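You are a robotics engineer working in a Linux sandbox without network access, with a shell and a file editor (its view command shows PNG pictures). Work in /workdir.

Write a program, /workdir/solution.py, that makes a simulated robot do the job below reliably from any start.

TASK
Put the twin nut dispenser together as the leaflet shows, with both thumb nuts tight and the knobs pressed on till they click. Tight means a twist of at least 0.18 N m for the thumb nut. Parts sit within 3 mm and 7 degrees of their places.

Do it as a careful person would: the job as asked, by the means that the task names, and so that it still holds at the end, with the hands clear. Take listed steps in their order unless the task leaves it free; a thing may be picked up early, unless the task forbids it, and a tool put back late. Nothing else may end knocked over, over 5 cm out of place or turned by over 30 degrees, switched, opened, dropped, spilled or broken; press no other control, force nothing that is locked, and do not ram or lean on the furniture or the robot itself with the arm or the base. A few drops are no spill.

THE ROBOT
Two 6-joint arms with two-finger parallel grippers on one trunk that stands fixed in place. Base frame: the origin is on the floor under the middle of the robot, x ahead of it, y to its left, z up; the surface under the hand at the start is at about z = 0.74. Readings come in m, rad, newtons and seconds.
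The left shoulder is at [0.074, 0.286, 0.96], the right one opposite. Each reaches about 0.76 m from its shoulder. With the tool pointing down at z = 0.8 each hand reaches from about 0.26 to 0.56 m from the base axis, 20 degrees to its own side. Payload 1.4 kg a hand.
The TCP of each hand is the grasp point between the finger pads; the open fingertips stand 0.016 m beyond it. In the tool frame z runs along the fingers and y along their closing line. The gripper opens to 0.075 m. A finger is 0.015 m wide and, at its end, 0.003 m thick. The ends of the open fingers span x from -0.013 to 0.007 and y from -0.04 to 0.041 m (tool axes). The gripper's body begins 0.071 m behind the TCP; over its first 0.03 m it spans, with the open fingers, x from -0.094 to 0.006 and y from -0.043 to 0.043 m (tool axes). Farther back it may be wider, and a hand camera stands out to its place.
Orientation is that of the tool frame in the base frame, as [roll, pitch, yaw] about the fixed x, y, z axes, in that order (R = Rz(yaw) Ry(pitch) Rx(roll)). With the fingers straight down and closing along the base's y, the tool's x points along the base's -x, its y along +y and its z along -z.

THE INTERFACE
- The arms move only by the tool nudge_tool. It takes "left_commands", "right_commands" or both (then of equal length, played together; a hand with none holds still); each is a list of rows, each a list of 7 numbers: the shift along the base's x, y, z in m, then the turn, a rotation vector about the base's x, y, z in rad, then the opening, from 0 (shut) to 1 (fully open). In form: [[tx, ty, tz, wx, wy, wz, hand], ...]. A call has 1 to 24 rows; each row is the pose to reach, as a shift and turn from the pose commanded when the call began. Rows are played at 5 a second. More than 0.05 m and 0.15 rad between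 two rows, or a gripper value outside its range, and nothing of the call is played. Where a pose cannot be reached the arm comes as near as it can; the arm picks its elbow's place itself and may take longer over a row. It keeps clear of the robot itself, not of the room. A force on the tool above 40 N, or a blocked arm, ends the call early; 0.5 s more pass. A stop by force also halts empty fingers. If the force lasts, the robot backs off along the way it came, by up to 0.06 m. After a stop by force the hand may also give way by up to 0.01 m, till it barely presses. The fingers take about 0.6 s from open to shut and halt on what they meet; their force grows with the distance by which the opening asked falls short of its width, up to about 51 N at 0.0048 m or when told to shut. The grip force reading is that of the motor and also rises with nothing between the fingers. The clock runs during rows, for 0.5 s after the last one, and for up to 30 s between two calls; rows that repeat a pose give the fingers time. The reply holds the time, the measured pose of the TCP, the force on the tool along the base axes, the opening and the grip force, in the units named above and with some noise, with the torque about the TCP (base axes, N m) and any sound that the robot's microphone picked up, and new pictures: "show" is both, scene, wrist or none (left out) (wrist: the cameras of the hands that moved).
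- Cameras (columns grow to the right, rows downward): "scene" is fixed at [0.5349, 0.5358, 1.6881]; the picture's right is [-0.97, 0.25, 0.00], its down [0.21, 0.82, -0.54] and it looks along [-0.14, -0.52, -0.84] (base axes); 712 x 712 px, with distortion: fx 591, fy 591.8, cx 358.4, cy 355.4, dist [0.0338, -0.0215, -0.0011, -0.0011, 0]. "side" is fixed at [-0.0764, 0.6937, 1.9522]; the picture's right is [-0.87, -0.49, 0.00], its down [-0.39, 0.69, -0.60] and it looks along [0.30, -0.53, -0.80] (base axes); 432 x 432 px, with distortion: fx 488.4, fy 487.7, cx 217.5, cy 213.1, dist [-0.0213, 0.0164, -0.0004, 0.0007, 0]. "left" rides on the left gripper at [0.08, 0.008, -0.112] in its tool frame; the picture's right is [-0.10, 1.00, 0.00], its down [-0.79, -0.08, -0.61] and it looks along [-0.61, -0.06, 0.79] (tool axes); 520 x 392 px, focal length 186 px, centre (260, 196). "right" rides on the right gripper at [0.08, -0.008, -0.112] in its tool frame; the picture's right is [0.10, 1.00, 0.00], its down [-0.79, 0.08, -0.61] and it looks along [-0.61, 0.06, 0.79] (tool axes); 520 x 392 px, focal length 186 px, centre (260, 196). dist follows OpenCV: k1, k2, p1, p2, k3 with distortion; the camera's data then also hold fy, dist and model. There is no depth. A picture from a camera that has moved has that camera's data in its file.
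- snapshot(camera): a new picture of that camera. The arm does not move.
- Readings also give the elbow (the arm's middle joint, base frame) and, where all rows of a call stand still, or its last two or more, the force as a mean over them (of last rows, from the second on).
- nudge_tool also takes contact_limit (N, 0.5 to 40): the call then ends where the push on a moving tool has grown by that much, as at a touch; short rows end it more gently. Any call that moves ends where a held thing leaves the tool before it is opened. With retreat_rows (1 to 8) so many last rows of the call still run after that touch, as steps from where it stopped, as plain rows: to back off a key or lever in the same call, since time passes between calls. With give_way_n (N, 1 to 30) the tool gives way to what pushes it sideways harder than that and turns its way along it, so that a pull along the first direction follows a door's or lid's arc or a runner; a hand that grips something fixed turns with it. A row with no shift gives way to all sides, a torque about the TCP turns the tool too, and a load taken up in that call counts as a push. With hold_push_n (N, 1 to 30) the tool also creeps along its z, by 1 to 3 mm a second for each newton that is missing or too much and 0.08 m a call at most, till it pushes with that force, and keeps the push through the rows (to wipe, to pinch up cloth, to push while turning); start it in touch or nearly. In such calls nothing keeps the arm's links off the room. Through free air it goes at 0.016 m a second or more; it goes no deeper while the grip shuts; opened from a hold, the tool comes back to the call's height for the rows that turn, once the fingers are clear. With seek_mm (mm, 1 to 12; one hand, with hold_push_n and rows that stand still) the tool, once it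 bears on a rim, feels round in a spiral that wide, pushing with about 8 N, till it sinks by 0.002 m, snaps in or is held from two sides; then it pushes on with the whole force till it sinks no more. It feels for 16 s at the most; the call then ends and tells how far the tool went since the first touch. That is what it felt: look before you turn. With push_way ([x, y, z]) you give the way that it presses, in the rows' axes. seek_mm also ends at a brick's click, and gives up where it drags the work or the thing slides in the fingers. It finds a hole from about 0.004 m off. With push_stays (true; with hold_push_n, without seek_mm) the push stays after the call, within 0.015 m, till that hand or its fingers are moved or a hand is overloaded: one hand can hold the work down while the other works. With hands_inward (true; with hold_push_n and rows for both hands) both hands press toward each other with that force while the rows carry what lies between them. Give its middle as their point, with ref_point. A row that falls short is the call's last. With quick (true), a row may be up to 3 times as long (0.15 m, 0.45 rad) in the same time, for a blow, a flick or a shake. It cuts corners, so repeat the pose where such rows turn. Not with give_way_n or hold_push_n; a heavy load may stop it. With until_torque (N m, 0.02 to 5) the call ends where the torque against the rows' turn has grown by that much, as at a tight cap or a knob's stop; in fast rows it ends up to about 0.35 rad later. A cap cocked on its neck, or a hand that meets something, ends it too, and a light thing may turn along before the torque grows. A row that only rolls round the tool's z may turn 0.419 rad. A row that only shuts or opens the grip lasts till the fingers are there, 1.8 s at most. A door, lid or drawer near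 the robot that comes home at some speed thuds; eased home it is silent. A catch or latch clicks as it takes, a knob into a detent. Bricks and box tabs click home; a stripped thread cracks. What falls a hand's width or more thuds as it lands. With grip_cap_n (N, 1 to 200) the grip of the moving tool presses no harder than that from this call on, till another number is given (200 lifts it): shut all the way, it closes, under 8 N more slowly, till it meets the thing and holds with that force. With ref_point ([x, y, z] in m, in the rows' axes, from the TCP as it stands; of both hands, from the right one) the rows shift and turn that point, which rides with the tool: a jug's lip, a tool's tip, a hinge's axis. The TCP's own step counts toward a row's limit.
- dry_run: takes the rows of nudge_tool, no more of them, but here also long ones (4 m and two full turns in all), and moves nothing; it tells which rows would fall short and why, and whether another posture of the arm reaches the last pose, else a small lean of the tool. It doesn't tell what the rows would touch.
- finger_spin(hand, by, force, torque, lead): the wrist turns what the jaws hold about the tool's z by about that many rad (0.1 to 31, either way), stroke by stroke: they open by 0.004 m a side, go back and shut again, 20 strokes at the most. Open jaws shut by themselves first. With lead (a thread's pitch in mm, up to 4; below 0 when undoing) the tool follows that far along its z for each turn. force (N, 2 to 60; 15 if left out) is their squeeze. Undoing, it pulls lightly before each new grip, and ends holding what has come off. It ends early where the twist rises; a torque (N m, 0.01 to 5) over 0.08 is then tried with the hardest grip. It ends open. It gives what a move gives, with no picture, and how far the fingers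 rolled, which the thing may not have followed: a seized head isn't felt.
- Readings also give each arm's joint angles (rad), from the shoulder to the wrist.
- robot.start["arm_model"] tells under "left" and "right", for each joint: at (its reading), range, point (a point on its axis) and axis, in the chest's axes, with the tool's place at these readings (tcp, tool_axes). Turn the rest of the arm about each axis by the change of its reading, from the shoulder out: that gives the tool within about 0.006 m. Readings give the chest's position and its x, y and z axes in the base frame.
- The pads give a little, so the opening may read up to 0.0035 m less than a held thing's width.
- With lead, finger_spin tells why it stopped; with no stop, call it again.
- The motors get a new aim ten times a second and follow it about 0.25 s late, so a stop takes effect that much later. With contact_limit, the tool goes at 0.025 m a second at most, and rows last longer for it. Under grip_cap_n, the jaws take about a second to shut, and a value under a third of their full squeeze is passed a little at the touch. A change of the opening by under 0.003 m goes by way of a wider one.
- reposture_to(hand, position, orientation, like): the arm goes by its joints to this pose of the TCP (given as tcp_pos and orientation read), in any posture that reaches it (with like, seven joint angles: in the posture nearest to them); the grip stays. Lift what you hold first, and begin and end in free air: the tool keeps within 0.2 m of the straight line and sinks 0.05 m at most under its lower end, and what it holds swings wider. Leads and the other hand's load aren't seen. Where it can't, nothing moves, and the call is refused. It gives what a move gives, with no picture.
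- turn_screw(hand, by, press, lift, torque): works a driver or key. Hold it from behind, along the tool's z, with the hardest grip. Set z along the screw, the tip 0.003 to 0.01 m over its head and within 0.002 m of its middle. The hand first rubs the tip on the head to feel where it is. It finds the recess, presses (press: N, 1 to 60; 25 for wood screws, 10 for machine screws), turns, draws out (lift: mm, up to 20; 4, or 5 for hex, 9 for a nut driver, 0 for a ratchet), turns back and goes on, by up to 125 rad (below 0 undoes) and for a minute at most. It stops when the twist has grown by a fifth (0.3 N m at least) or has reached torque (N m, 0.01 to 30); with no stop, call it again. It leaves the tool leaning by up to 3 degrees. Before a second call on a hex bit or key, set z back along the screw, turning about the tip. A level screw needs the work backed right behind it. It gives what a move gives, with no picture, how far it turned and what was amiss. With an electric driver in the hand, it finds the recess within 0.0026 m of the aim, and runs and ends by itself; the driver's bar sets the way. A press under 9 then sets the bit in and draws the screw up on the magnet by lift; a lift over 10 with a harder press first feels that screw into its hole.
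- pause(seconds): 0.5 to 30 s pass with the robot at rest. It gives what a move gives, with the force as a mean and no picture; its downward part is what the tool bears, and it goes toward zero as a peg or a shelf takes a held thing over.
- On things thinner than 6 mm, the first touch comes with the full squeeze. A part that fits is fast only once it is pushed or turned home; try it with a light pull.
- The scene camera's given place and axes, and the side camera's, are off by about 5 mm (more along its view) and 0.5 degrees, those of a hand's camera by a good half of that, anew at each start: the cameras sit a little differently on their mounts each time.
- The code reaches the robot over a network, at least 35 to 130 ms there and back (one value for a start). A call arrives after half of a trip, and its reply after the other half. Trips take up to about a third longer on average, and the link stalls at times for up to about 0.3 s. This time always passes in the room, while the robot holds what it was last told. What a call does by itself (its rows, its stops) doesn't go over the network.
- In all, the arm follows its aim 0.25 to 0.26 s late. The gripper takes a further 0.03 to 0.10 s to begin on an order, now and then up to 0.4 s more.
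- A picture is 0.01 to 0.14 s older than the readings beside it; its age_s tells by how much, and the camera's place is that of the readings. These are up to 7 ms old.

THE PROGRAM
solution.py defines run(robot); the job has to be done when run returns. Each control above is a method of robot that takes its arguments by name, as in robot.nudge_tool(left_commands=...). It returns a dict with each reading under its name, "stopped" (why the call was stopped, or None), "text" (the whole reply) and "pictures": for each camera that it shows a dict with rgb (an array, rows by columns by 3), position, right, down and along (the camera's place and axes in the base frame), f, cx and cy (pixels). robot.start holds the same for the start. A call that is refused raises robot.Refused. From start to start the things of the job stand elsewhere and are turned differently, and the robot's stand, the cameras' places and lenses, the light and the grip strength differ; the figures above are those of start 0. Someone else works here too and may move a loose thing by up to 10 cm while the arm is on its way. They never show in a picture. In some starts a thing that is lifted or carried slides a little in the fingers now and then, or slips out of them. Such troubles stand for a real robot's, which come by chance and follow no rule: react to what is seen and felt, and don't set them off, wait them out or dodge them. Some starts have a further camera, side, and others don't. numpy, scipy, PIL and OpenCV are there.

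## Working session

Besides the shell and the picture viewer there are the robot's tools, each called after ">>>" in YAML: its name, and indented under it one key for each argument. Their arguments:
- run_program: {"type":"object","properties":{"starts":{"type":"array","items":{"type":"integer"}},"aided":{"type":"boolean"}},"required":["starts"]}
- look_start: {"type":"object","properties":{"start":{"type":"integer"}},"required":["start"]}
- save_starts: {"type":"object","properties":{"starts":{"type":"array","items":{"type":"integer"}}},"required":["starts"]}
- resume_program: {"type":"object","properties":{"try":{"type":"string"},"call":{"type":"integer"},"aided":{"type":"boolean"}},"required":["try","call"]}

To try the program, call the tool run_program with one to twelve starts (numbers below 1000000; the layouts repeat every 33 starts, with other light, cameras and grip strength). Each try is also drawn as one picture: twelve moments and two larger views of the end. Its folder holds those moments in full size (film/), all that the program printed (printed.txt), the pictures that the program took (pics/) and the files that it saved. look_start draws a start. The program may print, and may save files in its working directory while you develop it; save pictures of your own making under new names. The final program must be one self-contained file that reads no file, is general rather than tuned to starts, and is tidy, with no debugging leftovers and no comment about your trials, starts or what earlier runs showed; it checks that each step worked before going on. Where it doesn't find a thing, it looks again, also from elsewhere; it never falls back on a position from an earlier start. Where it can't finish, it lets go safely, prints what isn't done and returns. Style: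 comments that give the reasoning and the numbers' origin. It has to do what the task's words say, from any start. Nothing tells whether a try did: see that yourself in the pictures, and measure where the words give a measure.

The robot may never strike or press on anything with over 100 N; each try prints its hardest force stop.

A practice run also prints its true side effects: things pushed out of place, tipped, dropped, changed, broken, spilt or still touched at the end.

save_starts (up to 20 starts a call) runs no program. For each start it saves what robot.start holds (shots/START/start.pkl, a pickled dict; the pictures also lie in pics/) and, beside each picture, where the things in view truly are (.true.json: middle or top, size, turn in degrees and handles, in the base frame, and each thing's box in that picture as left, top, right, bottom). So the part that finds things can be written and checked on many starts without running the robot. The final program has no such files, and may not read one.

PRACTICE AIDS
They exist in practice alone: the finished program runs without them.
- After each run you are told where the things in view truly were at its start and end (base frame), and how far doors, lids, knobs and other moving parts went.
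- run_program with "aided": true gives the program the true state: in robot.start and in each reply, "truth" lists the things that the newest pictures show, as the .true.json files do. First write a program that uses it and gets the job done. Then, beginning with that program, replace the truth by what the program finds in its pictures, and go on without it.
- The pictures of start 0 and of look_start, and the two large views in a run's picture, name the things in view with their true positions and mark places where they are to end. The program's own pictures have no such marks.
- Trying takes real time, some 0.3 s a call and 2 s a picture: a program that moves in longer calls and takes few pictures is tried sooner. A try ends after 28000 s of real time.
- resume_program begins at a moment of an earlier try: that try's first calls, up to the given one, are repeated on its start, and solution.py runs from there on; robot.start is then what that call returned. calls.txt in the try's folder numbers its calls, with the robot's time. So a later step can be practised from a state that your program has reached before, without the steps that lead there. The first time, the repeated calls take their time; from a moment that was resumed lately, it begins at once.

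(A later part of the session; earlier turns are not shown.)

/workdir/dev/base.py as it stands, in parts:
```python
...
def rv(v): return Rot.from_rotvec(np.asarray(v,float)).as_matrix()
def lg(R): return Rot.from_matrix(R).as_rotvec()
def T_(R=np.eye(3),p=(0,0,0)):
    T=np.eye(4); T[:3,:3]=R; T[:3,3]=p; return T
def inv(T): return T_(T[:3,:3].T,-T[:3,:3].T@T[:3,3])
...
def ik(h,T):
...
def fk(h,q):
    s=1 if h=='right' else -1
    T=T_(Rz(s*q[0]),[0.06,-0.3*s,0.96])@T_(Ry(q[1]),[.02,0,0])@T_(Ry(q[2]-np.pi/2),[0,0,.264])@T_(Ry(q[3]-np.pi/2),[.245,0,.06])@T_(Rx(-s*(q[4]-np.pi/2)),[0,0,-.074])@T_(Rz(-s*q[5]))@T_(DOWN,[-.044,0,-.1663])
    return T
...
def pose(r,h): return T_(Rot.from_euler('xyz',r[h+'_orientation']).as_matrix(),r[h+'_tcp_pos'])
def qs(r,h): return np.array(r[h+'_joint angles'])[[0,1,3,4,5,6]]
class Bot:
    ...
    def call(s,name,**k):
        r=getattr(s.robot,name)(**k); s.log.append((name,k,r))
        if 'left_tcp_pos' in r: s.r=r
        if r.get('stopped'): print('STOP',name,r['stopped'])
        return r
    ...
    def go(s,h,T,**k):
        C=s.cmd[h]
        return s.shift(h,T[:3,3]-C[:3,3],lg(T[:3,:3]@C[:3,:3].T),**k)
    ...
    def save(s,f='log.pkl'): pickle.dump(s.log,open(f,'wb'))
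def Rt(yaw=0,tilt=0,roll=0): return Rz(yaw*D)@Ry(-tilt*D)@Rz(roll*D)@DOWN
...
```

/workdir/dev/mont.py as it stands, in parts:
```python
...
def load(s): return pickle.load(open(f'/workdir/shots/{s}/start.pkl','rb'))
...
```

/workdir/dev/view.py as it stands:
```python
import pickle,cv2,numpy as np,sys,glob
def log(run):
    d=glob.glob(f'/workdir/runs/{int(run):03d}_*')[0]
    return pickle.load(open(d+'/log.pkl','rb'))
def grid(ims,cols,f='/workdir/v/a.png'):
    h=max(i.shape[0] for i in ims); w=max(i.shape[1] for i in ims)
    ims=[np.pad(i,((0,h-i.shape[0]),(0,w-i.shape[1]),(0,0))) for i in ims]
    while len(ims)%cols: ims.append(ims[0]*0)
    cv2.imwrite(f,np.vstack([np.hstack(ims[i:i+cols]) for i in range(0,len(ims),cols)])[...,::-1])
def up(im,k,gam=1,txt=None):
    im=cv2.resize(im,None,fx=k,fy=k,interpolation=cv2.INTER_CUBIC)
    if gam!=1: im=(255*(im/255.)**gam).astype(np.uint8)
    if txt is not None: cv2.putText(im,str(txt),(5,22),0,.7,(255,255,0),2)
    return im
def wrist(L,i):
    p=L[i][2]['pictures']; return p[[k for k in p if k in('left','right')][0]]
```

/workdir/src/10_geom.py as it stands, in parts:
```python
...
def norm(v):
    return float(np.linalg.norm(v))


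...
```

View /workdir/v/a.png

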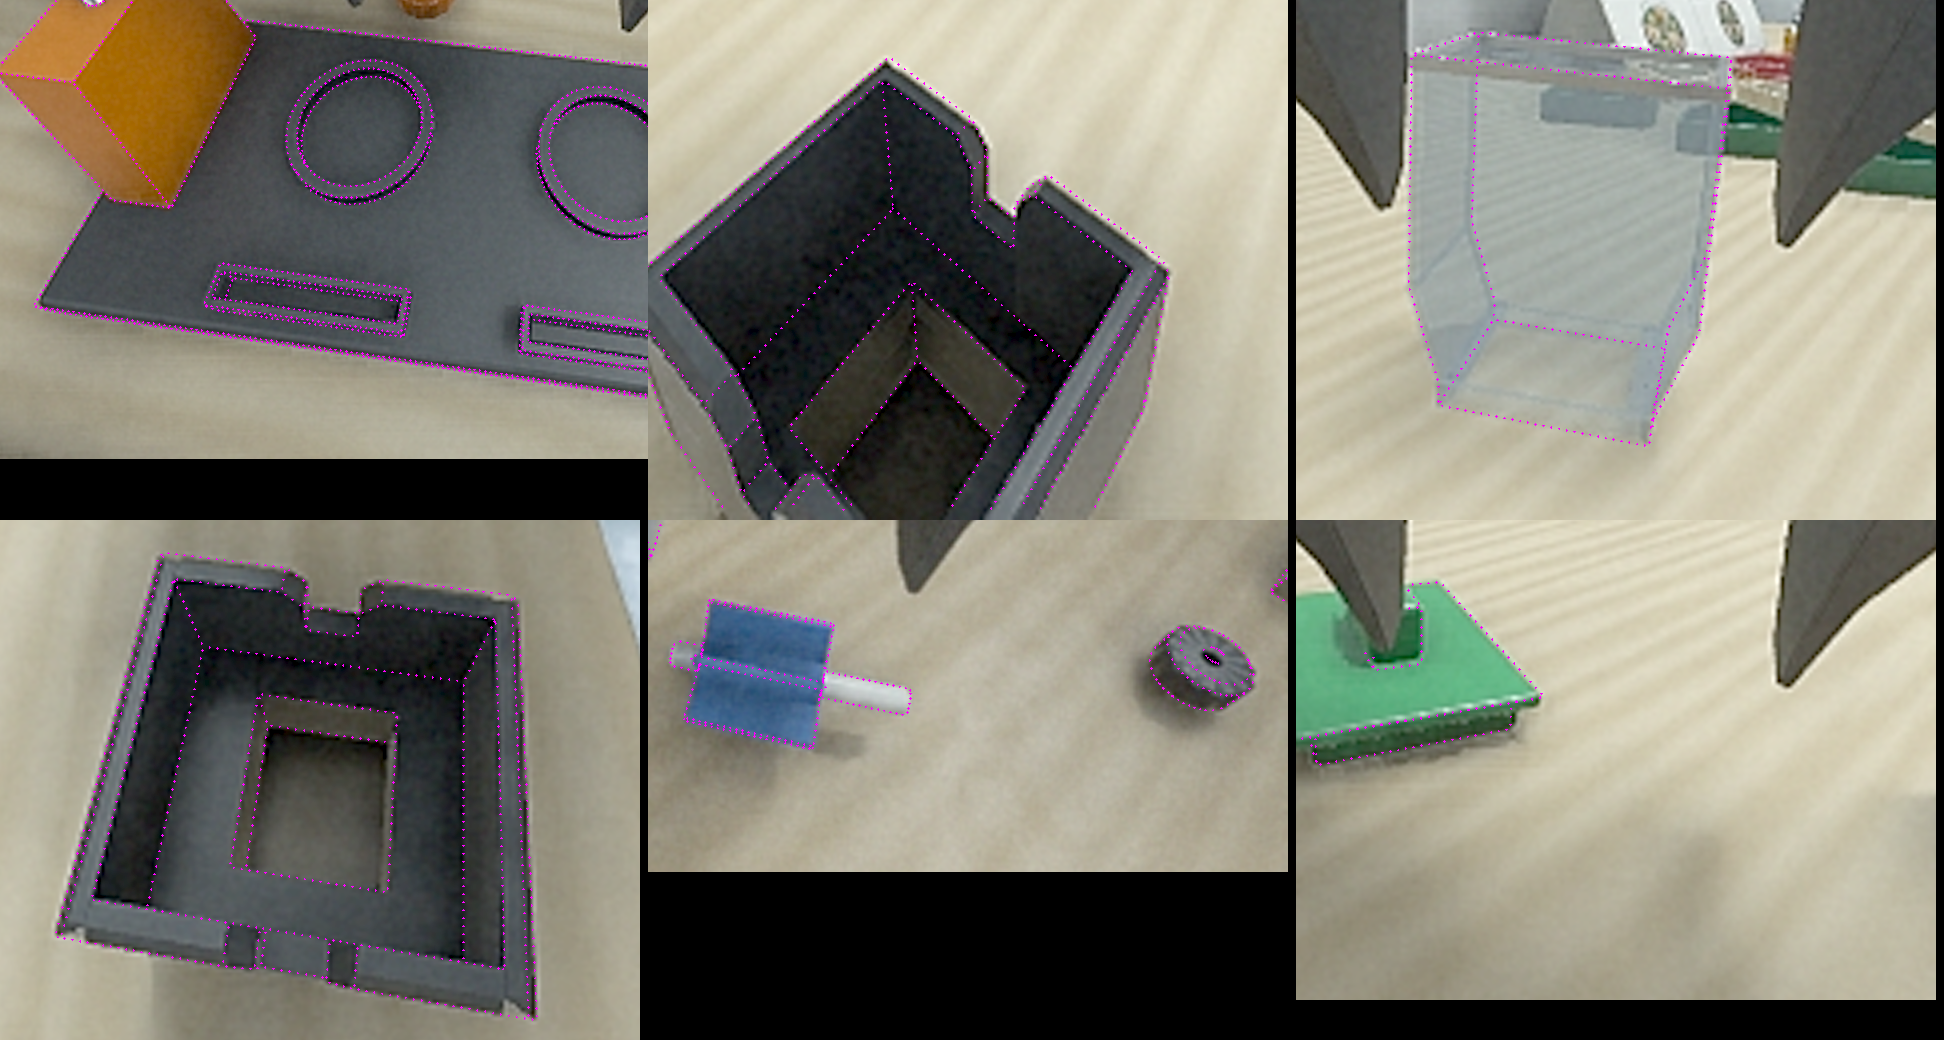

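```bash
cd /workdir/dev; cat > armerr.py <<'E'
import pickle, numpy as np
from base import *
from view import log
np.set_printoptions(precision=2,suppress=True,linewidth=190)
C=pickle.load(open('c5.pkl','rb')); LL={5:log(5),6:log(6)}
for (run,i),(T,told) in C.items():
    r=LL[run][i][2]; h=[k for k in r['pictures'] if k in('left','right')][0]
    Tt=pose(r,h); M=inv(Tt)@told
    Tr=T@inv(M); q=qs(r,h)
    # numeric ik
    dq=np.zeros(6)
    for it in range(4):
        F=fk(h,q+dq); e=np.r_[Tr[:3,3]-F[:3,3],lg(Tr[:3,:3]@F[:3,:3].T)]
        J=np.array([np.r_[(fk(h,q+dq+1e-5*np.eye(6)[j])[:3,3]-F[:3,3]),lg(fk(h,q+dq+1e-5*np.eye(6)[j])[:3,:3]@F[:3,:3].T)]/1e-5 for j in range(6)]).T
        dq+=np.linalg.solve(J.T@J+1e-6*np.eye(6),J.T@e)
    E=inv(Tt)@Tr
    print(run,i,h[0],'q',q,'dq',dq/D,'tcp err',(Tr[:3,3]-Tt[:3,3])*1000,'tool rot',lg(E[:3,:3])/D)
print(M)
E
python3 armerr.py
```

```text
5 5 r q [0.12 0.56 1.33 1.25 1.58 0.13] dq [ 1.48 -4.43  6.17 -6.45  1.22  0.01] tcp err [ 0.45  6.47 -0.24] tool rot [ 0.49 -4.79 -1.47]
5 6 r q [0.12 0.55 1.44 1.16 1.58 0.13] dq [ 1.59 -4.24  6.08 -6.35  1.15 -0.09] tcp err [-0.23  6.17 -0.8 ] tool rot [ 0.52 -4.75 -1.51]
5 7 r q [-0.    0.55  1.48  1.11  1.58  0.01] dq [ 1.03 -4.38  6.26 -6.61  0.99 -0.32] tcp err [ 0.48  3.47 -0.66] tool rot [ 0.88 -4.74 -1.32]
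5 8 r q [-0.09  0.63  1.52  0.98  1.58 -0.08] dq [ 0.81 -4.22  6.51 -6.95  0.86 -0.58] tcp err [ 0.33  2.38 -0.86] tool rot [ 1.19 -4.53 -1.43]
5 9 r q [-0.19  0.59  1.46  1.11  1.58 -0.18] dq [ 0.46 -4.63  6.92 -7.2   0.77 -1.01] tcp err [ 0.1  -0.13 -1.7 ] tool rot [ 1.63 -4.61 -1.39]
5 10 r q [-0.31  0.6   1.35  1.18  1.57 -0.3 ] dq [-0.04 -4.9   7.31 -7.32  0.68 -1.31] tcp err [-0.77 -2.59 -1.2 ] tool rot [ 2.02 -4.46 -1.32]
5 11 r q [-0.12  0.31  1.8   1.05  1.57 -0.14] dq [ 0.46 -4.45  5.21 -5.49  0.73 -0.95] tcp err [-0.7  -0.48 -0.76] tool rot [ 1.43 -4.54 -1.4 ]
5 12 r q [-0.01  0.34  2.07  0.73  1.57 -0.02] dq [ 0.98 -4.03  5.02 -5.56  0.9  -0.31] tcp err [-0.64  2.1  -0.43] tool rot [ 0.95 -4.59 -1.38]
5 13 r q [0.33 0.28 2.04 0.83 1.57 0.31] dq [ 2.13 -3.61  4.01 -5.09  1.03  0.52] tcp err [-0.11  8.06 -0.44] tool rot [-0.48 -4.76 -1.55]
5 14 r q [-0.33  0.32  2.12  0.71  1.58 -0.31] dq [ 0.16 -3.98  5.18 -5.96  0.63 -1.29] tcp err [-1.02 -1.87 -1.56] tool rot [ 2.09 -4.32 -1.38]
5 15 r q [-0.45  0.36  1.87  0.89  1.57 -0.44] dq [-0.33 -3.99  5.39 -6.19  0.48 -1.86] tcp err [-1.23 -4.64 -1.27] tool rot [ 2.57 -4.12 -1.48]
5 16 r q [-0.5   0.78  1.19  1.14  1.58 -0.5 ] dq [-0.21 -4.63  7.99 -8.1   0.49 -1.78] tcp err [-0.54 -4.94 -2.08] tool rot [ 2.75 -3.79 -1.51]
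5 17 r q [-0.5   0.85  1.27  1.01  1.58 -0.5 ] dq [-0.3  -4.15  7.64 -7.73  0.5  -1.72] tcp err [-1.74 -4.33 -2.41] tool rot [ 2.6  -3.54 -1.47]
5 18 r q [-0.66  0.62  1.62  0.91  1.57 -0.65] dq [-0.88 -3.28  5.64 -6.65  0.43 -2.27] tcp err [-3.61 -7.2  -2.83] tool rot [ 2.99 -3.05 -1.4 ]
5 19 r q [-0.89  0.69  1.38  1.05  1.57 -0.88] dq [-1.5  -2.93  5.62 -6.92  0.13 -2.67] tcp err [ -6.61 -11.17  -3.34] tool rot [ 3.5  -2.51 -1.31]
5 20 r q [-0.94  0.68  1.51  0.96  1.57 -0.93] dq [-1.48 -2.53  5.03 -6.36  0.07 -2.94] tcp err [-7.34 -9.97 -4.14] tool rot [ 3.32 -2.22 -1.43]
5 21 r q [-0.99  0.75  1.29  1.09  1.57  0.03] dq [-1.25 -2.14  4.4  -6.23  0.21 -3.13] tcp err [ -6.45 -12.09  -5.7 ] tool rot [ 0.27 -3.95 -1.84]
5 22 r q [-1.19  0.8   1.28  1.06  1.57  0.37] dq [-1.53 -0.62  2.42 -5.22  0.05 -3.23] tcp err [ -9.34 -14.04  -7.39] tool rot [-1.07 -3.32 -1.67]
5 23 r q [-1.08  0.85  0.95  1.32  1.57 -0.01] dq [-1.71 -2.61  5.52 -6.92  0.14 -2.87] tcp err [-10.08 -14.63  -6.22] tool rot [ 0.43 -3.91 -1.13]
5 25 r q [-0.65  0.83  1.16  0.82  1.48 -0.27] dq [-0.81 -3.83  7.2  -7.62  0.31 -1.48] tcp err [-3.22 -8.8   1.84] tool rot [ 1.75 -3.98 -1.19]
5 26 r q [-0.58  0.83  1.25  0.73  1.44 -0.37] dq [-0.57 -4.09  7.51 -7.77  0.18 -1.4 ] tcp err [-3.14 -6.38  2.45] tool rot [ 2.04 -3.89 -1.36]
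5 27 l q [1.02 0.71 1.32 1.01 1.59 0.34] dq [-2.19  0.13  0.74  1.31 -2.03  1.18] tcp err [ 3.24 12.05 -2.31] tool rot [ 1.03  2.62 -3.36]
5 28 l q [1.07 0.84 1.29 0.94 1.59 0.36] dq [-2.12  0.14  0.91  1.11 -1.85  0.88] tcp err [ 3.81 13.14 -3.23] tool rot [ 0.93  2.67 -3.  ]
5 29 l q [0.88 0.49 1.89 0.71 1.59 0.19] dq [-2.35  0.16  0.38  1.38 -1.7   0.84] tcp err [ 0.12 11.17 -1.23] tool rot [ 1.27  2.23 -3.11]
5 30 l q [ 0.54  0.41  1.96  0.7   1.57 -0.15] dq [-2.63  0.5  -0.49  1.29 -1.98  0.59] tcp err [ 0.04  9.   -0.64] tool rot [ 1.96  1.06 -3.25]
5 31 l q [ 0.68  0.9   0.95  1.18  1.57 -0.03] dq [-2.17  1.09 -1.32  2.03 -2.06  1.02] tcp err [ 3.33 11.22 -1.73] tool rot [ 1.89  1.69 -3.18]
5 32 l q [ 0.69  0.99  0.98  1.07  1.57 -0.01] dq [-2.3   1.52 -1.94  2.57 -2.23  0.86] tcp err [ 3.34 12.27 -2.75] tool rot [ 2.06  2.05 -3.23]
5 33 l q [0.61 0.67 1.25 0.89 1.59 0.07] dq [-1.98  1.   -1.03  2.02 -2.56  0.8 ] tcp err [ 0.77  9.34 -3.99] tool rot [ 1.78  2.07 -2.74]
5 34 l q [0.57 0.78 1.12 0.73 1.59 0.05] dq [-1.82  0.41 -0.17  1.23 -2.34  1.1 ] tcp err [ 0.69 10.17 -4.53] tool rot [ 1.43  1.67 -2.67]
6 2 r q [-1.11  0.53  1.68  0.53  1.61  0.11] dq [-1.48 -1.12  2.69 -4.95 -0.77 -2.67] tcp err [ -8.13 -10.96  -0.32] tool rot [-0.42 -3.27 -1.16]
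6 3 r q [-1.1   0.54  1.79  0.22  1.55 -0.02] dq [-1.61 -1.34  2.83 -4.87 -0.47 -2.02] tcp err [-10.71 -10.08   2.96] tool rot [ 0.52 -3.32 -0.83]
6 6 r q [-1.27  0.54  1.96  0.17  1.79  0.41] dq [-2.24 -1.21  2.9  -6.   -1.57 -2.84] tcp err [-11.45  -9.47   2.13] tool rot [-1.9  -3.22 -0.06]
6 10 r q [-1.2   0.9   1.15  1.09  1.58  0.56] dq [-1.42 -0.81  2.83 -5.29  0.2  -3.1 ] tcp err [ -9.35 -12.5   -7.85] tool rot [-1.43 -2.96 -1.68]
6 12 r q [-1.1   1.12  0.41  1.16  1.56 -0.03] dq [ -1.37  27.74 -69.97  38.66   0.19  -1.53] tcp err [ -3.8  -26.82  18.01] tool rot [ 0.91 -3.47 -0.39]
6 14 r q [-0.95  1.15  0.76  0.52  1.62  0.07] dq [ -0.64  -6.13  12.57 -10.7   -0.04  -2.04] tcp err [-8.47 -3.63  7.48] tool rot [ 0.21 -4.3  -1.27]
6 15 r q [-0.86  0.95  1.26  0.41  1.66  0.15] dq [-0.79 -2.62  5.91 -7.23 -0.55 -2.12] tcp err [-4.17 -6.16  2.26] tool rot [-0.72 -3.76 -1.21]
6 18 r q [-0.36  0.66  1.31  1.17  1.58 -0.37] dq [-0.03 -4.96  8.12 -8.02  0.62 -1.37] tcp err [-1.89 -3.   -2.86] tool rot [ 2.34 -4.19 -1.25]
6 19 r q [-0.37  0.76  1.47  0.91  1.58 -0.37] dq [ 0.1  -3.82  7.17 -7.78  0.82 -1.26] tcp err [-1.5  -2.42 -3.35] tool rot [ 2.41 -3.81 -1.27]
[[ 0.1  -0.79 -0.61  0.08]
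 [ 1.    0.08  0.06 -0.01]
 [-0.   -0.61  0.79 -0.11]
 [ 0.    0.    0.    1.  ]]
```

```bash
cd /workdir/dev; cat > armfit.py <<'E'
import pickle, numpy as np
from base import *
from view import log
from scipy.optimize import least_squares
np.set_printoptions(precision=2,suppress=True,linewidth=190)
C=pickle.load(open('c5.pkl','rb')); LL={5:log(5),6:log(6)}
data=[]
for (run,i),(T,told) in C.items():
    r=LL[run][i][2]; h=[k for k in r['pictures'] if k in('left','right')][0]
    if h!='right' or (run==6 and i in(6,12,14,2,3)): continue
    Tt=pose(r,h); data.append((ik(h,Tt)[0],inv(Tt)@told,T))
def lever(q):
    a1=q[1]; a2=q[1]+q[2]-np.pi/2; a3=a2+q[3]-np.pi/2
    r1=.264*np.sin(a1); r2=.245*np.cos(a2)+.06*np.sin(a2); r3=-.12*np.sin(a3)
    return np.array([r1+.6*(r2+.5*r3),r2+.6*r3,r3])
def X(x): return T_(rv(x[3:]),x[:3])
def model(x,q,M,use):
    x=x*use; dq=x[6:12].copy(); dq[1:4]+=x[12:15]*lever(q); dq+=x[21:27]*(q-[0,.6,1.5,1,1.57,0])
    return T_(p=[.06,-.3,.96])@X(x[:6])@T_(p=[-.06,.3,-.96])@fk('right',q+dq)@M@X(x[15:21])
def res(x,use):
    o=[]
    for q,M,T in data:
        P=model(x,q,M,use); o+=[(T[:3,3]-P[:3,3])/.001,lg(T[:3,:3]@P[:3,:3].T)/.004]
    return np.r_[np.concatenate(o),x/np.r_[[.02]*3,[.03]*3,[.1]*6,[.2]*3,[.003]*3,[.005]*3,[.05]*6]]
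for name,idx in [('off+cam',[*range(6,12),*range(15,21)]),('+flex',range(6,21)),('+flex+baset',[0,1,2,*range(6,21)]),('noflex+baset',[0,1,2,*range(6,12),*range(15,21)]),('+base',range(21)),('gain',range(6,27)),('all',range(27))]:
    use=np.zeros(27); use[list(idx)]=1
    s=least_squares(res,np.zeros(27),args=(use,),loss='soft_l1'); r=s.fun[:-27].reshape(-1,6); x=s.x
    print(name,'rms mm',np.sqrt((r[:,:3]**2).mean(0)),'deg',np.sqrt((r[:,3:]**2).mean(0))*.004/D)
    print('   base',x[:3]*1e3,x[3:6]/D,'off',x[6:12]/D,'flex',x[12:15],'cam',x[15:18]*1e3,x[18:21]/D,'gain',x[21:])
E
python3 armfit.py
```

```text
off+cam rms mm [5.53 5.48 2.38] deg [0.48 0.21 0.24]
   base [0. 0. 0.] [0. 0. 0.] off [-0.49 -1.05  2.1  -5.15  0.44 -1.84] flex [-0.  0. -0.] cam [ 7.47 -6.66 -8.08] [-0.37 -0.15 -0.22] gain [0. 0. 0. 0. 0. 0.]
+flex rms mm [5.42 5.16 1.76] deg [0.28 0.32 0.24]
   base [0. 0. 0.] [0. 0. 0.] off [-0.67 -4.68  5.07 -3.99  0.08 -1.97] flex [ 0.16 -0.24  0.17] cam [ 7.8  -9.79 -1.79] [-0.16 -0.33 -0.41] gain [0. 0. 0. 0. 0. 0.]
+flex+baset rms mm [0.71 0.69 1.08] deg [0.32 0.16 0.24]
   base [-19.77   1.73  -3.9 ] [-0.  0. -0.] off [ 0.43 -2.01  2.46 -3.73  0.41 -0.97] flex [ 0.13 -0.23  0.08] cam [ 1.81  1.45 -1.26] [-0.19 -0.22 -0.22] gain [0. 0. 0. 0. 0. 0.]
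noflex+baset rms mm [0.83 0.67 1.37] deg [0.46 0.19 0.24]
   base [-20.26   1.42   4.15] [ 0. -0.  0.] off [ 0.55  0.92 -0.05 -4.92  0.69 -0.86] flex [0. 0. 0.] cam [ 1.72  0.4  -0.74] [-0.45 -0.09 -0.12] gain [0. 0. 0. 0. 0. 0.]
+base rms mm [0.54 0.58 0.48] deg [0.11 0.1  0.24]
   base [-19.85   1.87  -1.64] [ 0.31 -0.81  0.03] off [ 0.37 -0.15  1.19 -4.34  0.88 -1.04] flex [ 0.05 -0.1   0.03] cam [ 2.2   1.44 -0.93] [ 0.1  -0.21 -0.24] gain [0. 0. 0. 0. 0. 0.]
gain rms mm [1.97 2.97 1.57] deg [0.23 0.27 1.28]
   base [0. 0. 0.] [0. 0. 0.] off [ 0.51  2.8   3.47 -5.43  0.16 -1.04] flex [-0.35  0.07 -0.28] cam [ 2.8  -3.38 -1.06] [-0.29 -0.37 -0.37] gain [ 0.04  0.12 -0.01 -0.02  0.02  0.03]
all rms mm [0.55 0.58 0.49] deg [0.12 0.1  0.2 ]
   base [-20.09   1.93  -2.04] [ 0.29 -0.81  0.03] off [ 0.36  0.01  0.39 -4.11  0.87 -1.07] flex [ 0.04 -0.06 -0.02] cam [ 2.19  1.04 -0.63] [ 0.1  -0.21 -0.24] gain [-0.    0.    0.   -0.01 -0.02 -0.  ]
```

```bash
cd /workdir; cat > solution.py <<'E'
import sys, os
sys.path.insert(0,'/workdir/dev')
from base import *
def run(robot):
    b=Bot(robot); h='right'; rec=[]
    try:
        r=b.call('dry_run',right_commands=[[0.5,0,0,0,0,0,1]]); print(r)
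        for p,yaw,tilt in [((.36,-.25,.88),10,10),((.52,-.2,.91),10,25),((.45,-.2,.92),0,80)]:
            T=T_(Rt(yaw,tilt),p)
            r=b.call('reposture_to',hand=h,position=list(p),orientation=list(map(float,Rot.from_matrix(T[:3,:3]).as_euler('xyz')))); print(r['text'][-500:])
            b.cmd[h]=T; q0=ik(h,T)[0]; sg=np.array([1,1,1,1,1,1.])
            rec.append((q0,ik(h,b.T(h))[0],0,0))
            for d in list(np.arange(.005,.051,.005))+list(np.arange(.045,-.051,-.005))+list(np.arange(-.045,.001,.005)):
                q=q0+d*sg; r=b.go(h,fk(h,q),hold=2); rec.append((q,ik(h,b.T(h))[0],r[h+'_mean force'],r[h+'_moment']))
            r=b.call('pause',seconds=5); rec.append((q,ik(h,b.T(h))[0],r[h+'_mean force'],r[h+'_moment']))
        pickle.dump(rec,open('rec.pkl','wb'))
    finally: b.save()
E
```

```text
(no output)
```

>>> run_program:
  starts: [6]

```text
start 6: the program ran to its end; ended at 173 s after 127 calls; force stops 0; side effects: none; picture: runs/007_start6/film.png
truly, at the start (base frame, m): dispenser stand middle [0.554, 0.15, 0.795], turned -90.0 degrees; bridge plate middle [0.418, 0.031, 0.745], turned -91.0 degrees; catch cup middle [0.608, 0.387, 0.761], turned 127.0 degrees; wheel housing middle [0.432, 0.55, 0.771], turned 3.0 degrees; paddle wheel middle [0.436, 0.314, 0.758], turned -63.0 degrees; hopper middle [0.613, 0.54, 0.794], turned -45.0 degrees; red hopper lid middle [0.377, 0.631, 0.754], turned 0.0 degrees; red price ticket middle [0.671, -0.214, 0.769], turned -93.0 degrees; catch cup middle [0.376, -0.221, 0.761], turned -74.0 degrees; wheel housing middle [0.57, -0.24, 0.771], turned -165.0 degrees; paddle wheel middle [0.518, -0.112, 0.758], turned -56.0 degrees; hopper middle [0.663, -0.319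, 0.794], turned -107.0 degrees; green hopper lid middle [0.485, -0.363, 0.754], turned -75.0 degrees; green price ticket middle [0.675, -0.128, 0.769], turned -93.0 degrees; thumb nut middle [0.514, 0.377, 0.748], turned -102.0 degrees; wheel knob middle [0.653, 0.129, 0.749], turned 17.0 degrees
truly, at the end (base frame, m): dispenser stand middle [0.554, 0.15, 0.795], turned -90.0 degrees; bridge plate middle [0.418, 0.031, 0.745], turned -91.0 degrees; catch cup middle [0.608, 0.387, 0.761], turned 127.0 degrees; wheel housing middle [0.432, 0.55, 0.771], turned 3.0 degrees; paddle wheel middle [0.436, 0.314, 0.758], turned -63.0 degrees; hopper middle [0.613, 0.54, 0.794], turned -45.0 degrees; red hopper lid middle [0.377, 0.631, 0.754], turned 0.0 degrees; red price ticket middle [0.671, -0.214, 0.769], turned -93.0 degrees; catch cup middle [0.376, -0.221, 0.761], turned -74.0 degrees; wheel housing middle [0.57, -0.24, 0.771], turned -165.0 degrees; paddle wheel middle [0.518, -0.112, 0.758], turned -56.0 degrees; hopper middle [0.663, -0.319, 0.794], turned -107.0 degrees; green hopper lid middle [0.485, -0.363, 0.754], turned -75.0 degrees; green price ticket middle [0.675, -0.128, 0.769], turned -93.0 degrees; thumb nut middle [0.514, 0.377, 0.748], turned -102.0 degrees; wheel knob middle [0.653, 0.129, 0.749], turned 17.0 degrees
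{'stopped': None, 'text': 'right hand would fall short: row 1 (row 1: joint 4 at its end (1 is at the shoulder); short by 0.375 m and 0.0 rad; no clear posture reaches the last pose from here)', 'right hand would fall short': 'row 1 (row 1: joint 4 at its end (1 is at the shoulder); short by 0.375 m and 0.0 rad; no clear posture reaches the last pose from here)', 'pictures': {}}
_joint angles: [0.513, 0.211, 0.0, 1.627, 1.299, 1.557, 0.499]
left_elbow: [0.126, 0.2629, 1.2177]
right_tcp_pos: [0.3471, -0.2504, 0.876]
right_orientation: [3.136, 0.105, -3.023]
right_wrist_force: [3.0, -0.1, -0.3]
right_moment: [-0.03, 0.01, -0.03]
right_width: 0.075
right_grasp_force: 0.0
right_joint angles: [0.164, 0.22, 0.0, 1.99, 0.827, 1.569, 0.044]
right_elbow: [0.137, -0.287, 1.218]
chest position: [-0.0001, -0.0, 0.9599]
chest axes: [[1.0, 0.0, 0.0], [0.0, 1.0, 0.0], [0.0, 0.0, 1.0]]
oint angles: [0.513, 0.213, 0.0, 1.627, 1.299, 1.557, 0.499]
left_elbow: [0.126, 0.2629, 1.2177]
right_tcp_pos: [0.5192, -0.2006, 0.9157]
right_orientation: [3.138, 0.452, -2.956]
right_wrist_force: [-4.3, -1.9, -0.4]
right_moment: [0.0, -0.01, 0.04]
right_width: 0.075
right_grasp_force: 0.0
right_joint angles: [0.215, 0.536, 0.0, 1.419, 0.735, 1.581, 0.026]
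right_elbow: [0.211, -0.267, 1.187]
chest position: [-0.0001, -0.0, 0.9599]
chest axes: [[1.0, 0.0, 0.0], [0.0, 1.0, 0.0], [0.0, 0.0, 1.0]]
es: [0.513, 0.213, 0.0, 1.627, 1.299, 1.557, 0.499]
left_elbow: [0.126, 0.2629, 1.2177]
right_tcp_pos: [0.4478, -0.2011, 0.904]
right_orientation: [-3.019, 1.332, -3.005]
right_wrist_force: [2.5, 0.6, -0.9]
right_moment: [-0.02, 0.08, 0.04]
right_width: 0.075
right_grasp_force: 0.2
right_joint angles: [0.396, 0.136, 0.0, 2.709, -1.019, 1.946, 0.066]
right_elbow: [0.1121, -0.2779, 1.222]
chest position: [-0.0001, -0.0, 0.9599]
chest axes: [[1.0, -0.0001, 0.0], [0.0001, 1.0, 0.0], [0.0, 0.0, 1.0]]
```

```bash
cd /workdir; head -c 1500 runs/007*/printed.txt; python3 - <<'E'
import pickle,glob,numpy as np
np.set_printoptions(precision=1,suppress=True,linewidth=190)
R=pickle.load(open(glob.glob('/workdir/runs/007*/rec.pkl')[0],'rb'))
for k in range(3):
  r=R[42*k:42*k+42]
  for i,(qc,q,f,m) in enumerate(r):
    if k==0 or i%4==2 or i==41: print(i,round((qc-r[0][0])[0]*1e3),(q-r[0][0])*1e3,np.array(f))
E
```

```text
{'stopped': None, 'text': 'right hand would fall short: row 1 (row 1: joint 4 at its end (1 is at the shoulder); short by 0.375 m and 0.0 rad; no clear posture reaches the last pose from here)', 'right hand would fall short': 'row 1 (row 1: joint 4 at its end (1 is at the shoulder); short by 0.375 m and 0.0 rad; no clear posture reaches the last pose from here)', 'pictures': {}}
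_joint angles: [0.513, 0.211, 0.0, 1.627, 1.299, 1.557, 0.499]
left_elbow: [0.126, 0.2629, 1.2177]
right_tcp_pos: [0.3471, -0.2504, 0.876]
right_orientation: [3.136, 0.105, -3.023]
right_wrist_force: [3.0, -0.1, -0.3]
right_moment: [-0.03, 0.01, -0.03]
right_width: 0.075
right_grasp_force: 0.0
right_joint angles: [0.164, 0.22, 0.0, 1.99, 0.827, 1.569, 0.044]
right_elbow: [0.137, -0.287, 1.218]
chest position: [-0.0001, -0.0, 0.9599]
chest axes: [[1.0, 0.0, 0.0], [0.0, 1.0, 0.0], [0.0, 0.0, 1.0]]
oint angles: [0.513, 0.213, 0.0, 1.627, 1.299, 1.557, 0.499]
left_elbow: [0.126, 0.2629, 1.2177]
right_tcp_pos: [0.5192, -0.2006, 0.9157]
right_orientation: [3.138, 0.452, -2.956]
right_wrist_force: [-4.3, -1.9, -0.4]
right_moment: [0.0, -0.01, 0.04]
right_width: 0.075
right_grasp_force: 0.0
right_joint angles: [0.215, 0.536, 0.0, 1.419, 0.735, 1.581, 0.026]
right_elbow: [0.211, -0.267, 1.187]
chest position: [-0.0001, -0.0, 0.9599]
chest axes: [[1.0, 0.0, 0.0], [0.0, 1.0, 0.0], [0.0, 0.0, 1.0]]
es: [0.513, 0.213, 0.0, 1.627, 1.299, 1.557, 0.499]
left_elbow: [0.126, 0.2629, 1.2177]
right_tcp_pos: [0.4478, -0.20 0 [-1.8 21.5 -6.4 54.2  0.7 53.8] 0
1 5 [-1.2 19.9 -7.   8.6  2.7 12.5] [ 2.3  0.2 -0.2]
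2 10 [ 1.2 20.5  1.6  9.4  1.4 12. ] [ 1.9 -0.1  0. ]
3 15 [ 9.1 19.9  2.5 11.2  7.7 12.8] [ 2.1 -0.2  0.5]
4 20 [13.5 21.1  9.6 11.8 10.5 11.3] [ 1.4 -0.3  0.4]
5 25 [14.4 19.9 15.  15.6 10.6 12.2] [ 1.7 -0.1  0.8]
6 30 [23.5 21.3 24.  21.4 18.7 23.2] [ 0.6 -0.6  0.6]
7 35 [29.4 19.3 27.2 21.4 25.8 24.2] [ 0.3 -0.7  1.1]
8 40 [31.2 26.7 26.3 31.1 26.2 30.9] [-0.  -0.5  1.4]
9 45 [41.4 33.8 33.  38.7 37.  36.1] [-0.2 -0.4  1.3]
10 50 [42.  35.2 40.6 41.1 40.2 43.8] [ 0.3 -0.3  1.7]
11 45 [40.6 35.  40.7 40.9 38.1 42.4] [-1.  -0.4  0.5]
12 40 [37.9 34.8 40.8 39.1 38.1 41.6] [ 0.1 -0.2  0.1]
13 35 [35.5 35.5 39.9 39.2 37.  40.2] [-0.6  0.3 -0.2]
14 30 [34.4 35.2 37.6 41.7 35.8 36.2] [-0.7  0.1 -0.6]
15 25 [27.7 34.1 38.9 30.3 33.  34.4] [-0.3  0.4 -1.6]
16 20 [26.1 33.6 37.6 26.9 27.6 27.8] [-0.7  0.5 -1.4]
17 15 [21.3 33.3 27.3 25.3 23.7 26.1] [-0.3  0.4 -1.6]
18 10 [15.  33.3 22.3 19.1 18.1 18.8] [ 0.1  0.7 -1.4]
19 5 [ 9.7 23.7 21.  10.8 14.7 13.4] [ 0.5  0.5 -1.6]
20 0 [ 4.1 19.6 12.3  8.6  8.   7.9] [ 0.1  0.6 -1.6]
21 -5 [ 2.4 15.5  9.8  2.1  5.2  2.3] [ 0.3  0.8 -1.5]
22 -10 [-4.  12.9  2.4 -1.7  0.4 -2.1] [ 0.1  0.7 -1.4]
23 -15 [-9.4  6.3  1.2 -6.  -4.  -2.5] [ 0.2  0.1 -1.8]
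24 -20 [-13.    2.2  -7.4  -8.1  -9.8 -10.8] [ 0.4  0.7 -1.6]
25 -25 [-17.6  -5.1 -10.9 -17.1 -16.5 -17.2] [ 0.3  0.6 -1.6]
26 -30 [-21.4  -9.8 -13.4 -19.9 -17.7 -17. ] [ 0.   0.6 -1.8]
27 -35 [-30.  -12.8 -23.7 -22.  -27.1 -29.2] [ 0.4  0.7 -1.7]
28 -40 [-34.1 -18.7 -27.4 -28.4 -28.7 -29.1] [ 0.2  0.5 -1.6]
29 -45 [-38.5 -22.  -32.8 -29.4 -34.7 -35.2] [ 0.2  0.7 -2. ]
30 -50 [-43.5 -27.9 -35.9 -36.8 -41.9 -43.7] [ 0.1  0.1 -1.6]
31 -45 [-43.4 -28.9 -35.8 -38.  -41.4 -41.6] [ 1.1  0.5 -0.7]
32 -40 [-39.  -28.7 -35.7 -38.4 -39.3 -41.2] [ 0.7  0.1 -0.4]
33 -35 [-37.3 -29.3 -34.1 -39.4 -39.1 -40.6] [ 0.5  0.  -0.3]
34 -30 [-35.6 -30.  -32.9 -40.2 -35.8 -36. ] [ 1.1 -0.1  0.6]
35 -25 [-30.4 -29.4 -32.  -32.9 -33.4 -35.9] [ 0.1 -0.6  0.4]
36 -20 [-27.4 -30.2 -28.7 -32.5 -30.7 -30.2] [ 1.2 -0.6  1. ]
37 -15 [-20.2 -25.7 -28.2 -17.  -21.6 -21.4] [-0.5 -0.6  1. ]
38 -10 [-17.5 -24.9 -21.6 -17.4 -21.2 -20.8] [ 0.4 -0.7  1.4]
39 -5 [-13.3 -19.5 -19.5 -11.1 -16.  -12.9] [-0.2 -0.4  1.4]
40 0 [ -7.5 -15.  -13.2  -8.  -11.5 -12.2] [ 0.4 -0.7  1.4]
41 0 [ -6.4 -14.3 -10.8  -9.2 -10.3 -11.1] [-0.1 -0.6  1.1]
2 10 [ 4.5 -9.8 14.2  2.9 -0.4  3.3] [-2.9 -1.   0. ]
6 30 [24.2 11.1 24.7 17.8 20.3 25.2] [-0.9 -0.6  1. ]
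10 50 [42.1 31.  38.5 39.8 36.6 43.4] [-0.3 -0.5  1.1]
14 30 [35.2 30.3 38.  37.4 32.9 34.9] [-0.7  0.2 -0.1]
18 10 [16.5 29.5 17.9 27.1 20.5 16.6] [-1.4  0.3 -1.2]
22 -10 [-5.1 24.7 -3.3  8.8 -4.8 -4.3] [ 0.2  0.4 -1.6]
26 -30 [-22.1  -4.4  -9.9 -26.8 -17.2 -20.5] [ 0.7  0.5 -1.4]
30 -50 [-45.9 -23.  -41.2 -40.8 -42.4 -41.5] [ 1.6  0.5 -0.3]
34 -30 [-34.3 -24.  -37.6 -41.5 -36.  -35.8] [2.8 0.1 0.8]
38 -10 [-17.7 -23.4 -18.2 -25.6 -24.6 -18.6] [ 0.7 -0.2  1. ]
41 0 [ -4.4 -19.3  -9.6 -12.1  -9.   -6.5] [ 0.1 -0.4  1.2]
2 10 [ 5.8 16.   2.2 17.5  2.8 -2.3] [ 1.8 -0.2 -0.2]
6 30 [20.8 19.7 24.1 16.9 17.6 19.4] [ 0.3 -0.1  1.9]
10 50 [44.1 38.6 39.  35.4 39.9 39.8] [ 0.3 -0.4  1.3]
14 30 [35.2 36.8 37.4 38.3 37.3 37.7] [-0.2  0.6 -1.1]
18 10 [19.2 27.7 25.3 19.2 23.2 21.6] [-0.8  0.3 -2. ]
22 -10 [-1.6  8.9 -0.3  2.8  3.1 -1.2] [ 0.   0.9 -1.9]
26 -30 [-25.3 -13.7 -15.8  -7.5 -22.9 -16.7] [-0.5  0.6 -2.4]
30 -50 [-46.4 -36.1 -33.7 -30.5 -46.4 -38.6] [-0.3  0.9 -2.3]
34 -30 [-39.5 -34.8 -33.8 -36.1 -43.5 -37.4] [ 0.2 -0.6  0.9]
38 -10 [-17.8 -22.  -21.  -28.9 -22.2 -21.3] [ 0.1 -0.   1.4]
41 0 [ -0.2 -10.4 -10.2 -19.8  -2.3  -8.1] [ 0.4 -0.6  1.6]
```

```bash
cd /workdir; cat > solution.py <<'E'
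import sys, os
sys.path.insert(0,'/workdir/dev')
from base import *
W=np.array([7,20,12,12,10,8])*1e-3
def run(robot):
    b=Bot(robot); h='right'; rng=np.random.default_rng(0)
    def play(Q):
        C=b.cmd[h]; Ts=[fk(h,q) for q in Q]
        b.call('nudge_tool',right_commands=[[*map(float,T[:3,3]-C[:3,3]),*map(float,lg(T[:3,:3]@C[:3,:3].T)),1] for T in Ts]); b.cmd[h]=Ts[-1]
    mode=int(abs(robot.start['left_tcp_pos'][1]-0.1373)>0.001)
    try:
        for p,yaw,tilt in [((.36,-.25,.90),10,10),((.52,-.2,.91),10,25)]:
            T=T_(Rt(yaw,tilt),p)
            r=b.call('reposture_to',hand=h,position=list(p),orientation=list(map(float,Rot.from_matrix(T[:3,:3]).as_euler('xyz'))))
            b.cmd[h]=T
            if mode==0:
              for name,pat in [('a',[2,-1.8,1.6,-1.4,1.2,-1,.8,-.6,0]),('b',[1.6,1.6,-1.4,-1.4,1.2,1.2,-1,-1,.8,.8,-.6,-.6,0]),('c',[3,-2.8,2.6,-2.4,2.2,-2,1.8,-1.6,1.4,-1.2,1,-.8,0])]:
                E=[]
                for k in range(5):
                    G=T.copy(); G[:3,3]+=rng.normal(0,.003,3); q=ik(h,G)[0]
                    play([q+a*W*np.array([1,1,-1,1,1,1]) for a in pat]); E.append(np.r_[(b.T(h)[:3,3]-G[:3,3])*1e3,(ik(h,b.T(h))[0]-q)*1e3])
                print(name,'mean',np.mean(E,0).round(1),'sd',np.std(E,0).round(1))
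            else:
              for k in range(7):
                G=T.copy(); G[:3,3]+=rng.normal(0,.003,3); qt=ik(h,G)[0]; qc=ik(h,b.cmd[h])[0]; out=[]
                for it in range(5):
                    q=ik(h,b.T(h))[0]; e=qt-q; s=np.sign(e)
                    lead=np.maximum((qc-q)*s,W*.85)
                    qc=np.where(abs(e)>.0012,q+e+s*lead,q+np.clip(qc-q,-.5*W,.5*W))
                    play([qc,qc]); out.append(round(np.linalg.norm(b.T(h)[:3,3]-G[:3,3])*1e3,1))
                print(np.array(out),((ik(h,b.T(h))[0]-qt)*1e3).round(1))
    finally: b.save()
E
```

```text
(no output)
```

>>> run_program:
  starts: [6,11]

```text
start 6: the program ran to its end; ended at 92 s after 32 calls; force stops 0; side effects: none; picture: runs/008_start6/film.png
truly, at the start (base frame, m): dispenser stand middle [0.554, 0.15, 0.795], turned -90.0 degrees; bridge plate middle [0.418, 0.031, 0.745], turned -91.0 degrees; catch cup middle [0.608, 0.387, 0.761], turned 127.0 degrees; wheel housing middle [0.432, 0.55, 0.771], turned 3.0 degrees; paddle wheel middle [0.436, 0.314, 0.758], turned -63.0 degrees; hopper middle [0.613, 0.54, 0.794], turned -45.0 degrees; red hopper lid middle [0.377, 0.631, 0.754], turned 0.0 degrees; red price ticket middle [0.671, -0.214, 0.769], turned -93.0 degrees; catch cup middle [0.376, -0.221, 0.761], turned -74.0 degrees; wheel housing middle [0.57, -0.24, 0.771], turned -165.0 degrees; paddle wheel middle [0.518, -0.112, 0.758], turned -56.0 degrees; hopper middle [0.663, -0.319, 0.794], turned -107.0 degrees; green hopper lid middle [0.485, -0.363, 0.754], turned -75.0 degrees; green price ticket middle [0.675, -0.128, 0.769], turned -93.0 degrees; thumb nut middle [0.514, 0.377, 0.748], turned -102.0 degrees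; wheel knob middle [0.653, 0.129, 0.749], turned 17.0 degrees
truly, at the end (base frame, m): dispenser stand middle [0.554, 0.15, 0.795], turned -90.0 degrees; bridge plate middle [0.418, 0.031, 0.745], turned -91.0 degrees; catch cup middle [0.608, 0.387, 0.761], turned 127.0 degrees; wheel housing middle [0.432, 0.55, 0.771], turned 3.0 degrees; paddle wheel middle [0.436, 0.314, 0.758], turned -63.0 degrees; hopper middle [0.613, 0.54, 0.794], turned -45.0 degrees; red hopper lid middle [0.377, 0.631, 0.754], turned 0.0 degrees; red price ticket middle [0.671, -0.214, 0.769], turned -93.0 degrees; catch cup middle [0.376, -0.221, 0.761], turned -74.0 degrees; wheel housing middle [0.57, -0.24, 0.771], turned -165.0 degrees; paddle wheel middle [0.518, -0.112, 0.758], turned -56.0 degrees; hopper middle [0.663, -0.319, 0.794], turned -107.0 degrees; green hopper lid middle [0.485, -0.363, 0.754], turned -75.0 degrees; green price ticket middle [0.675, -0.128, 0.769], turned -93.0 degrees; thumb nut middle [0.514, 0.377, 0.748], turned -102.0 degrees; wheel knob middle [0.653, 0.129, 0.749], turned 17.0 degrees
a mean [-0.3 -0.6 -1.8 -0.9  8.3 -2.1  2.2  1.9  1.2] sd [0.9 0.6 0.3 1.4 3.3 2.8 1.3 0.4 3.7]
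b mean [-1.4 -0.5 -2.  -0.3  3.6  3.9 -0.2  0.8 -0.3] sd [0.9 0.6 0.8 1.4 1.6 2.5 1.2 0.9 1.9]
c mean [-1.1 -0.5 -1.5  0.3  2.   3.8 -0.9  2.6  0.8] sd [0.4 0.4 0.3 1.  0.7 0.9 0.8 0.8 1.8]
a mean [-1.8  0.4 -3.7  1.6  5.8  3.4  1.7  0.1 -0.2] sd [ 0.8  0.4  3.7  1.3 11.   4.9  3.   2.2  3.7]
b mean [-1.   0.4 -2.1  1.1  3.   2.4  0.3  0.2  1.4] sd [0.5 0.1 1.5 0.3 1.9 2.8 1.6 1.1 1.2]
c mean [-1.6 -0.  -4.9  1.2  8.3  3.6  0.5  2.   1.3] sd [0.8 0.5 1.9 0.8 3.  3.7 1.2 1.  1.5]

start 11: the program ran to its end; ended at 72 s after 72 calls; force stops 0; side effects: none; picture: runs/008_start11/film.png
truly, at the start (base frame, m): dispenser stand middle [0.501, 0.061, 0.795], turned -94.0 degrees; bridge plate middle [0.353, 0.011, 0.745], turned 93.0 degrees; catch cup middle [0.54, 0.282, 0.761], turned -50.0 degrees; wheel housing middle [0.326, 0.336, 0.771], turned 11.0 degrees; paddle wheel middle [0.444, 0.411, 0.758], turned -91.0 degrees; hopper middle [0.551, 0.599, 0.794], turned -44.0 degrees; red hopper lid middle [0.332, 0.522, 0.754], turned -72.0 degrees; red price ticket middle [0.6, -0.215, 0.769], turned -73.0 degrees; catch cup middle [0.377, -0.38, 0.761], turned 77.0 degrees; wheel housing middle [0.643, -0.397, 0.771], turned -43.0 degrees; paddle wheel middle [0.436, -0.177, 0.758], turned -61.0 degrees; hopper middle [0.479, -0.313, 0.794], turned -69.0 degrees; green hopper lid middle [0.705, -0.26, 0.754], turned 144.0 degrees; green price ticket middle [0.574, -0.133, 0.769], turned -73.0 degrees; thumb nut middle [0.575, 0.504, 0.748], turned -26.0 degrees; wheel knob middle [0.537, 0.38, 0.749], turned 109.0 degrees
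truly, at the end (base frame, m): dispenser stand middle [0.501, 0.061, 0.795], turned -94.0 degrees; bridge plate middle [0.353, 0.011, 0.745], turned 93.0 degrees; catch cup middle [0.54, 0.282, 0.761], turned -50.0 degrees; wheel housing middle [0.326, 0.336, 0.771], turned 11.0 degrees; paddle wheel middle [0.444, 0.411, 0.758], turned -91.0 degrees; hopper middle [0.551, 0.599, 0.794], turned -44.0 degrees; red hopper lid middle [0.332, 0.522, 0.754], turned -72.0 degrees; red price ticket middle [0.6, -0.215, 0.769], turned -73.0 degrees; catch cup middle [0.377, -0.38, 0.761], turned 77.0 degrees; wheel housing middle [0.643, -0.397, 0.771], turned -43.0 degrees; paddle wheel middle [0.436, -0.177, 0.758], turned -61.0 degrees; hopper middle [0.479, -0.313, 0.794], turned -69.0 degrees; green hopper lid middle [0.705, -0.26, 0.754], turned 144.0 degrees; green price ticket middle [0.574, -0.133, 0.769], turned -73.0 degrees; thumb nut middle [0.575, 0.504, 0.748], turned -26.0 degrees; wheel knob middle [0.537, 0.38, 0.749], turned 109.0 degrees
[12.   2.1  1.6  0.9  0.3] [ 0.5 -0.4 -0.7  0.6  1.5 -0.6]
[0.5 0.9 0.6 1.  0.6] [-0.3 -0.7  0.8  1.5  0.5 -0.4]
[1.7 1.5 1.2 1.6 1.4] [-0.3 -0.2  3.2  0.6  0.7  1.6]
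[0.9 2.1 2.9 0.5 0.3] [-0.2  0.8 -0.5 -0.8 -1.  -2.2]
[1.7 1.1 1.3 1.1 0.6] [ 0.1  2.4 -0.5 -0.4 -0.6  0.1]
[1.3 2.6 1.7 0.4 0.3] [-0.7  1.6 -0.8  0.8 -0.5 -0.8]
[3.4 2.2 0.8 0.8 0.8] [-1.2  1.3  1.5 -1.2 -1.5  0.7]
[2.5 2.1 2.6 1.9 2. ] [ 2.3  1.8  0.3 -8.6  2.9  0.1]
[1.6 2.4 1.4 2.2 1.2] [ 0.   0.8  3.1 -2.6 -1.5 -1.8]
[4.4 2.1 2.4 1.3 1.6] [-3.1 -2.8  1.1 -2.  -1.1  0.7]
[0.7 2.3 0.4 0.2 0.2] [ 0.5  0.1 -0.6  0.8  0.6  0.4]
[1.3 1.2 3.  1.  0.7] [ 0.6 -2.1  4.2 -1.8  1.8  0.5]
[4.5 1.8 3.4 2.4 1.4] [ 1.   0.9 -4.4  1.7 -2.  -1. ]
[0.8 1.  0.9 0.5 1.1] [-0.1 -1.4 -1.6  1.4  1.8  2.5]
```

```bash
cd /workdir; cat >> dev/base.py <<'E'
def polar(h,az,r,z,tilt):
    s=1 if h=='left' else -1; a=az*s*D
    return T_(Rt(az*s,tilt),(.06+r*np.cos(a),.3*s+r*np.sin(a),z))
SURVEY=[(-45,.30,1.0,20),(-20,.42,1.0,35),(0,.24,.98,5),(25,.42,1.0,35),(60,.30,1.0,20)]
def both(b,TL,TR,hold=1,g=None,**k):
    G={'left':TL,'right':TR}; Q={h:(ik(h,b.cmd[h])[0],ik(h,G[h])[0]) for h in G}
    for n in range(2,23):
        P={h:[fk(h,a+(c-a)*t) for t in np.linspace(0,1,n+1)] for h,(a,c) in Q.items()}
        if all(np.linalg.norm(p[i+1][:3,3]-p[i][:3,3])<.048 and np.linalg.norm(lg(p[i+1][:3,:3]@p[i][:3,:3].T))<.145 for p in P.values() for i in range(n)): break
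    kw={}
    if g is not None: b.open={h:g for h in G}
    for h in G:
        C=b.cmd[h]; rows=[[*map(float,T[:3,3]-C[:3,3]),*map(float,lg(T[:3,:3]@C[:3,:3].T)),b.open[h]] for T in P[h][1:]]
        kw[h+'_commands']=rows+[rows[-1]]*hold; b.cmd[h]=P[h][-1]
    return b.call('nudge_tool',**kw,**k)
def survey(b):
    for i in range(5):
        both(b,polar('left',*SURVEY[i]),polar('right',*SURVEY[4-i]),show='both' if i in(0,4) else 'wrist')
E
cat > solution.py <<'E'
import sys, os
sys.path.insert(0,'/workdir/dev')
from base import *
def run(robot):
    b=Bot(robot)
    try:
        survey(b)
        L,R=polar('left',20,.36,.88,20),polar('right',20,.36,.90,20)
        both(b,polar('left',20,.36,.95,20),polar('right',20,.36,.95,20))
        for g in (1,.75,.5,.25,0.1,0): both(b,L,R,hold=3,g=g,show='wrist')
        L=T_(Rt(-60,70),(.235,.04,1.0))
        both(b,polar('left',-20,.30,1.0,50),polar('right',0,.30,.95,0),g=.4)
        for roll,g in((0,.4),(-30,.4),(-60,.4),(-75,1),(30,.4),(60,.4),(90,.4),(120,.4),(120,1)):
            both(b,L,T_(Rt(roll,0),(.33,-.09,.89)),hold=2,g=g,show='wrist')
    finally: b.save()
E
```

```text
(no output)
```

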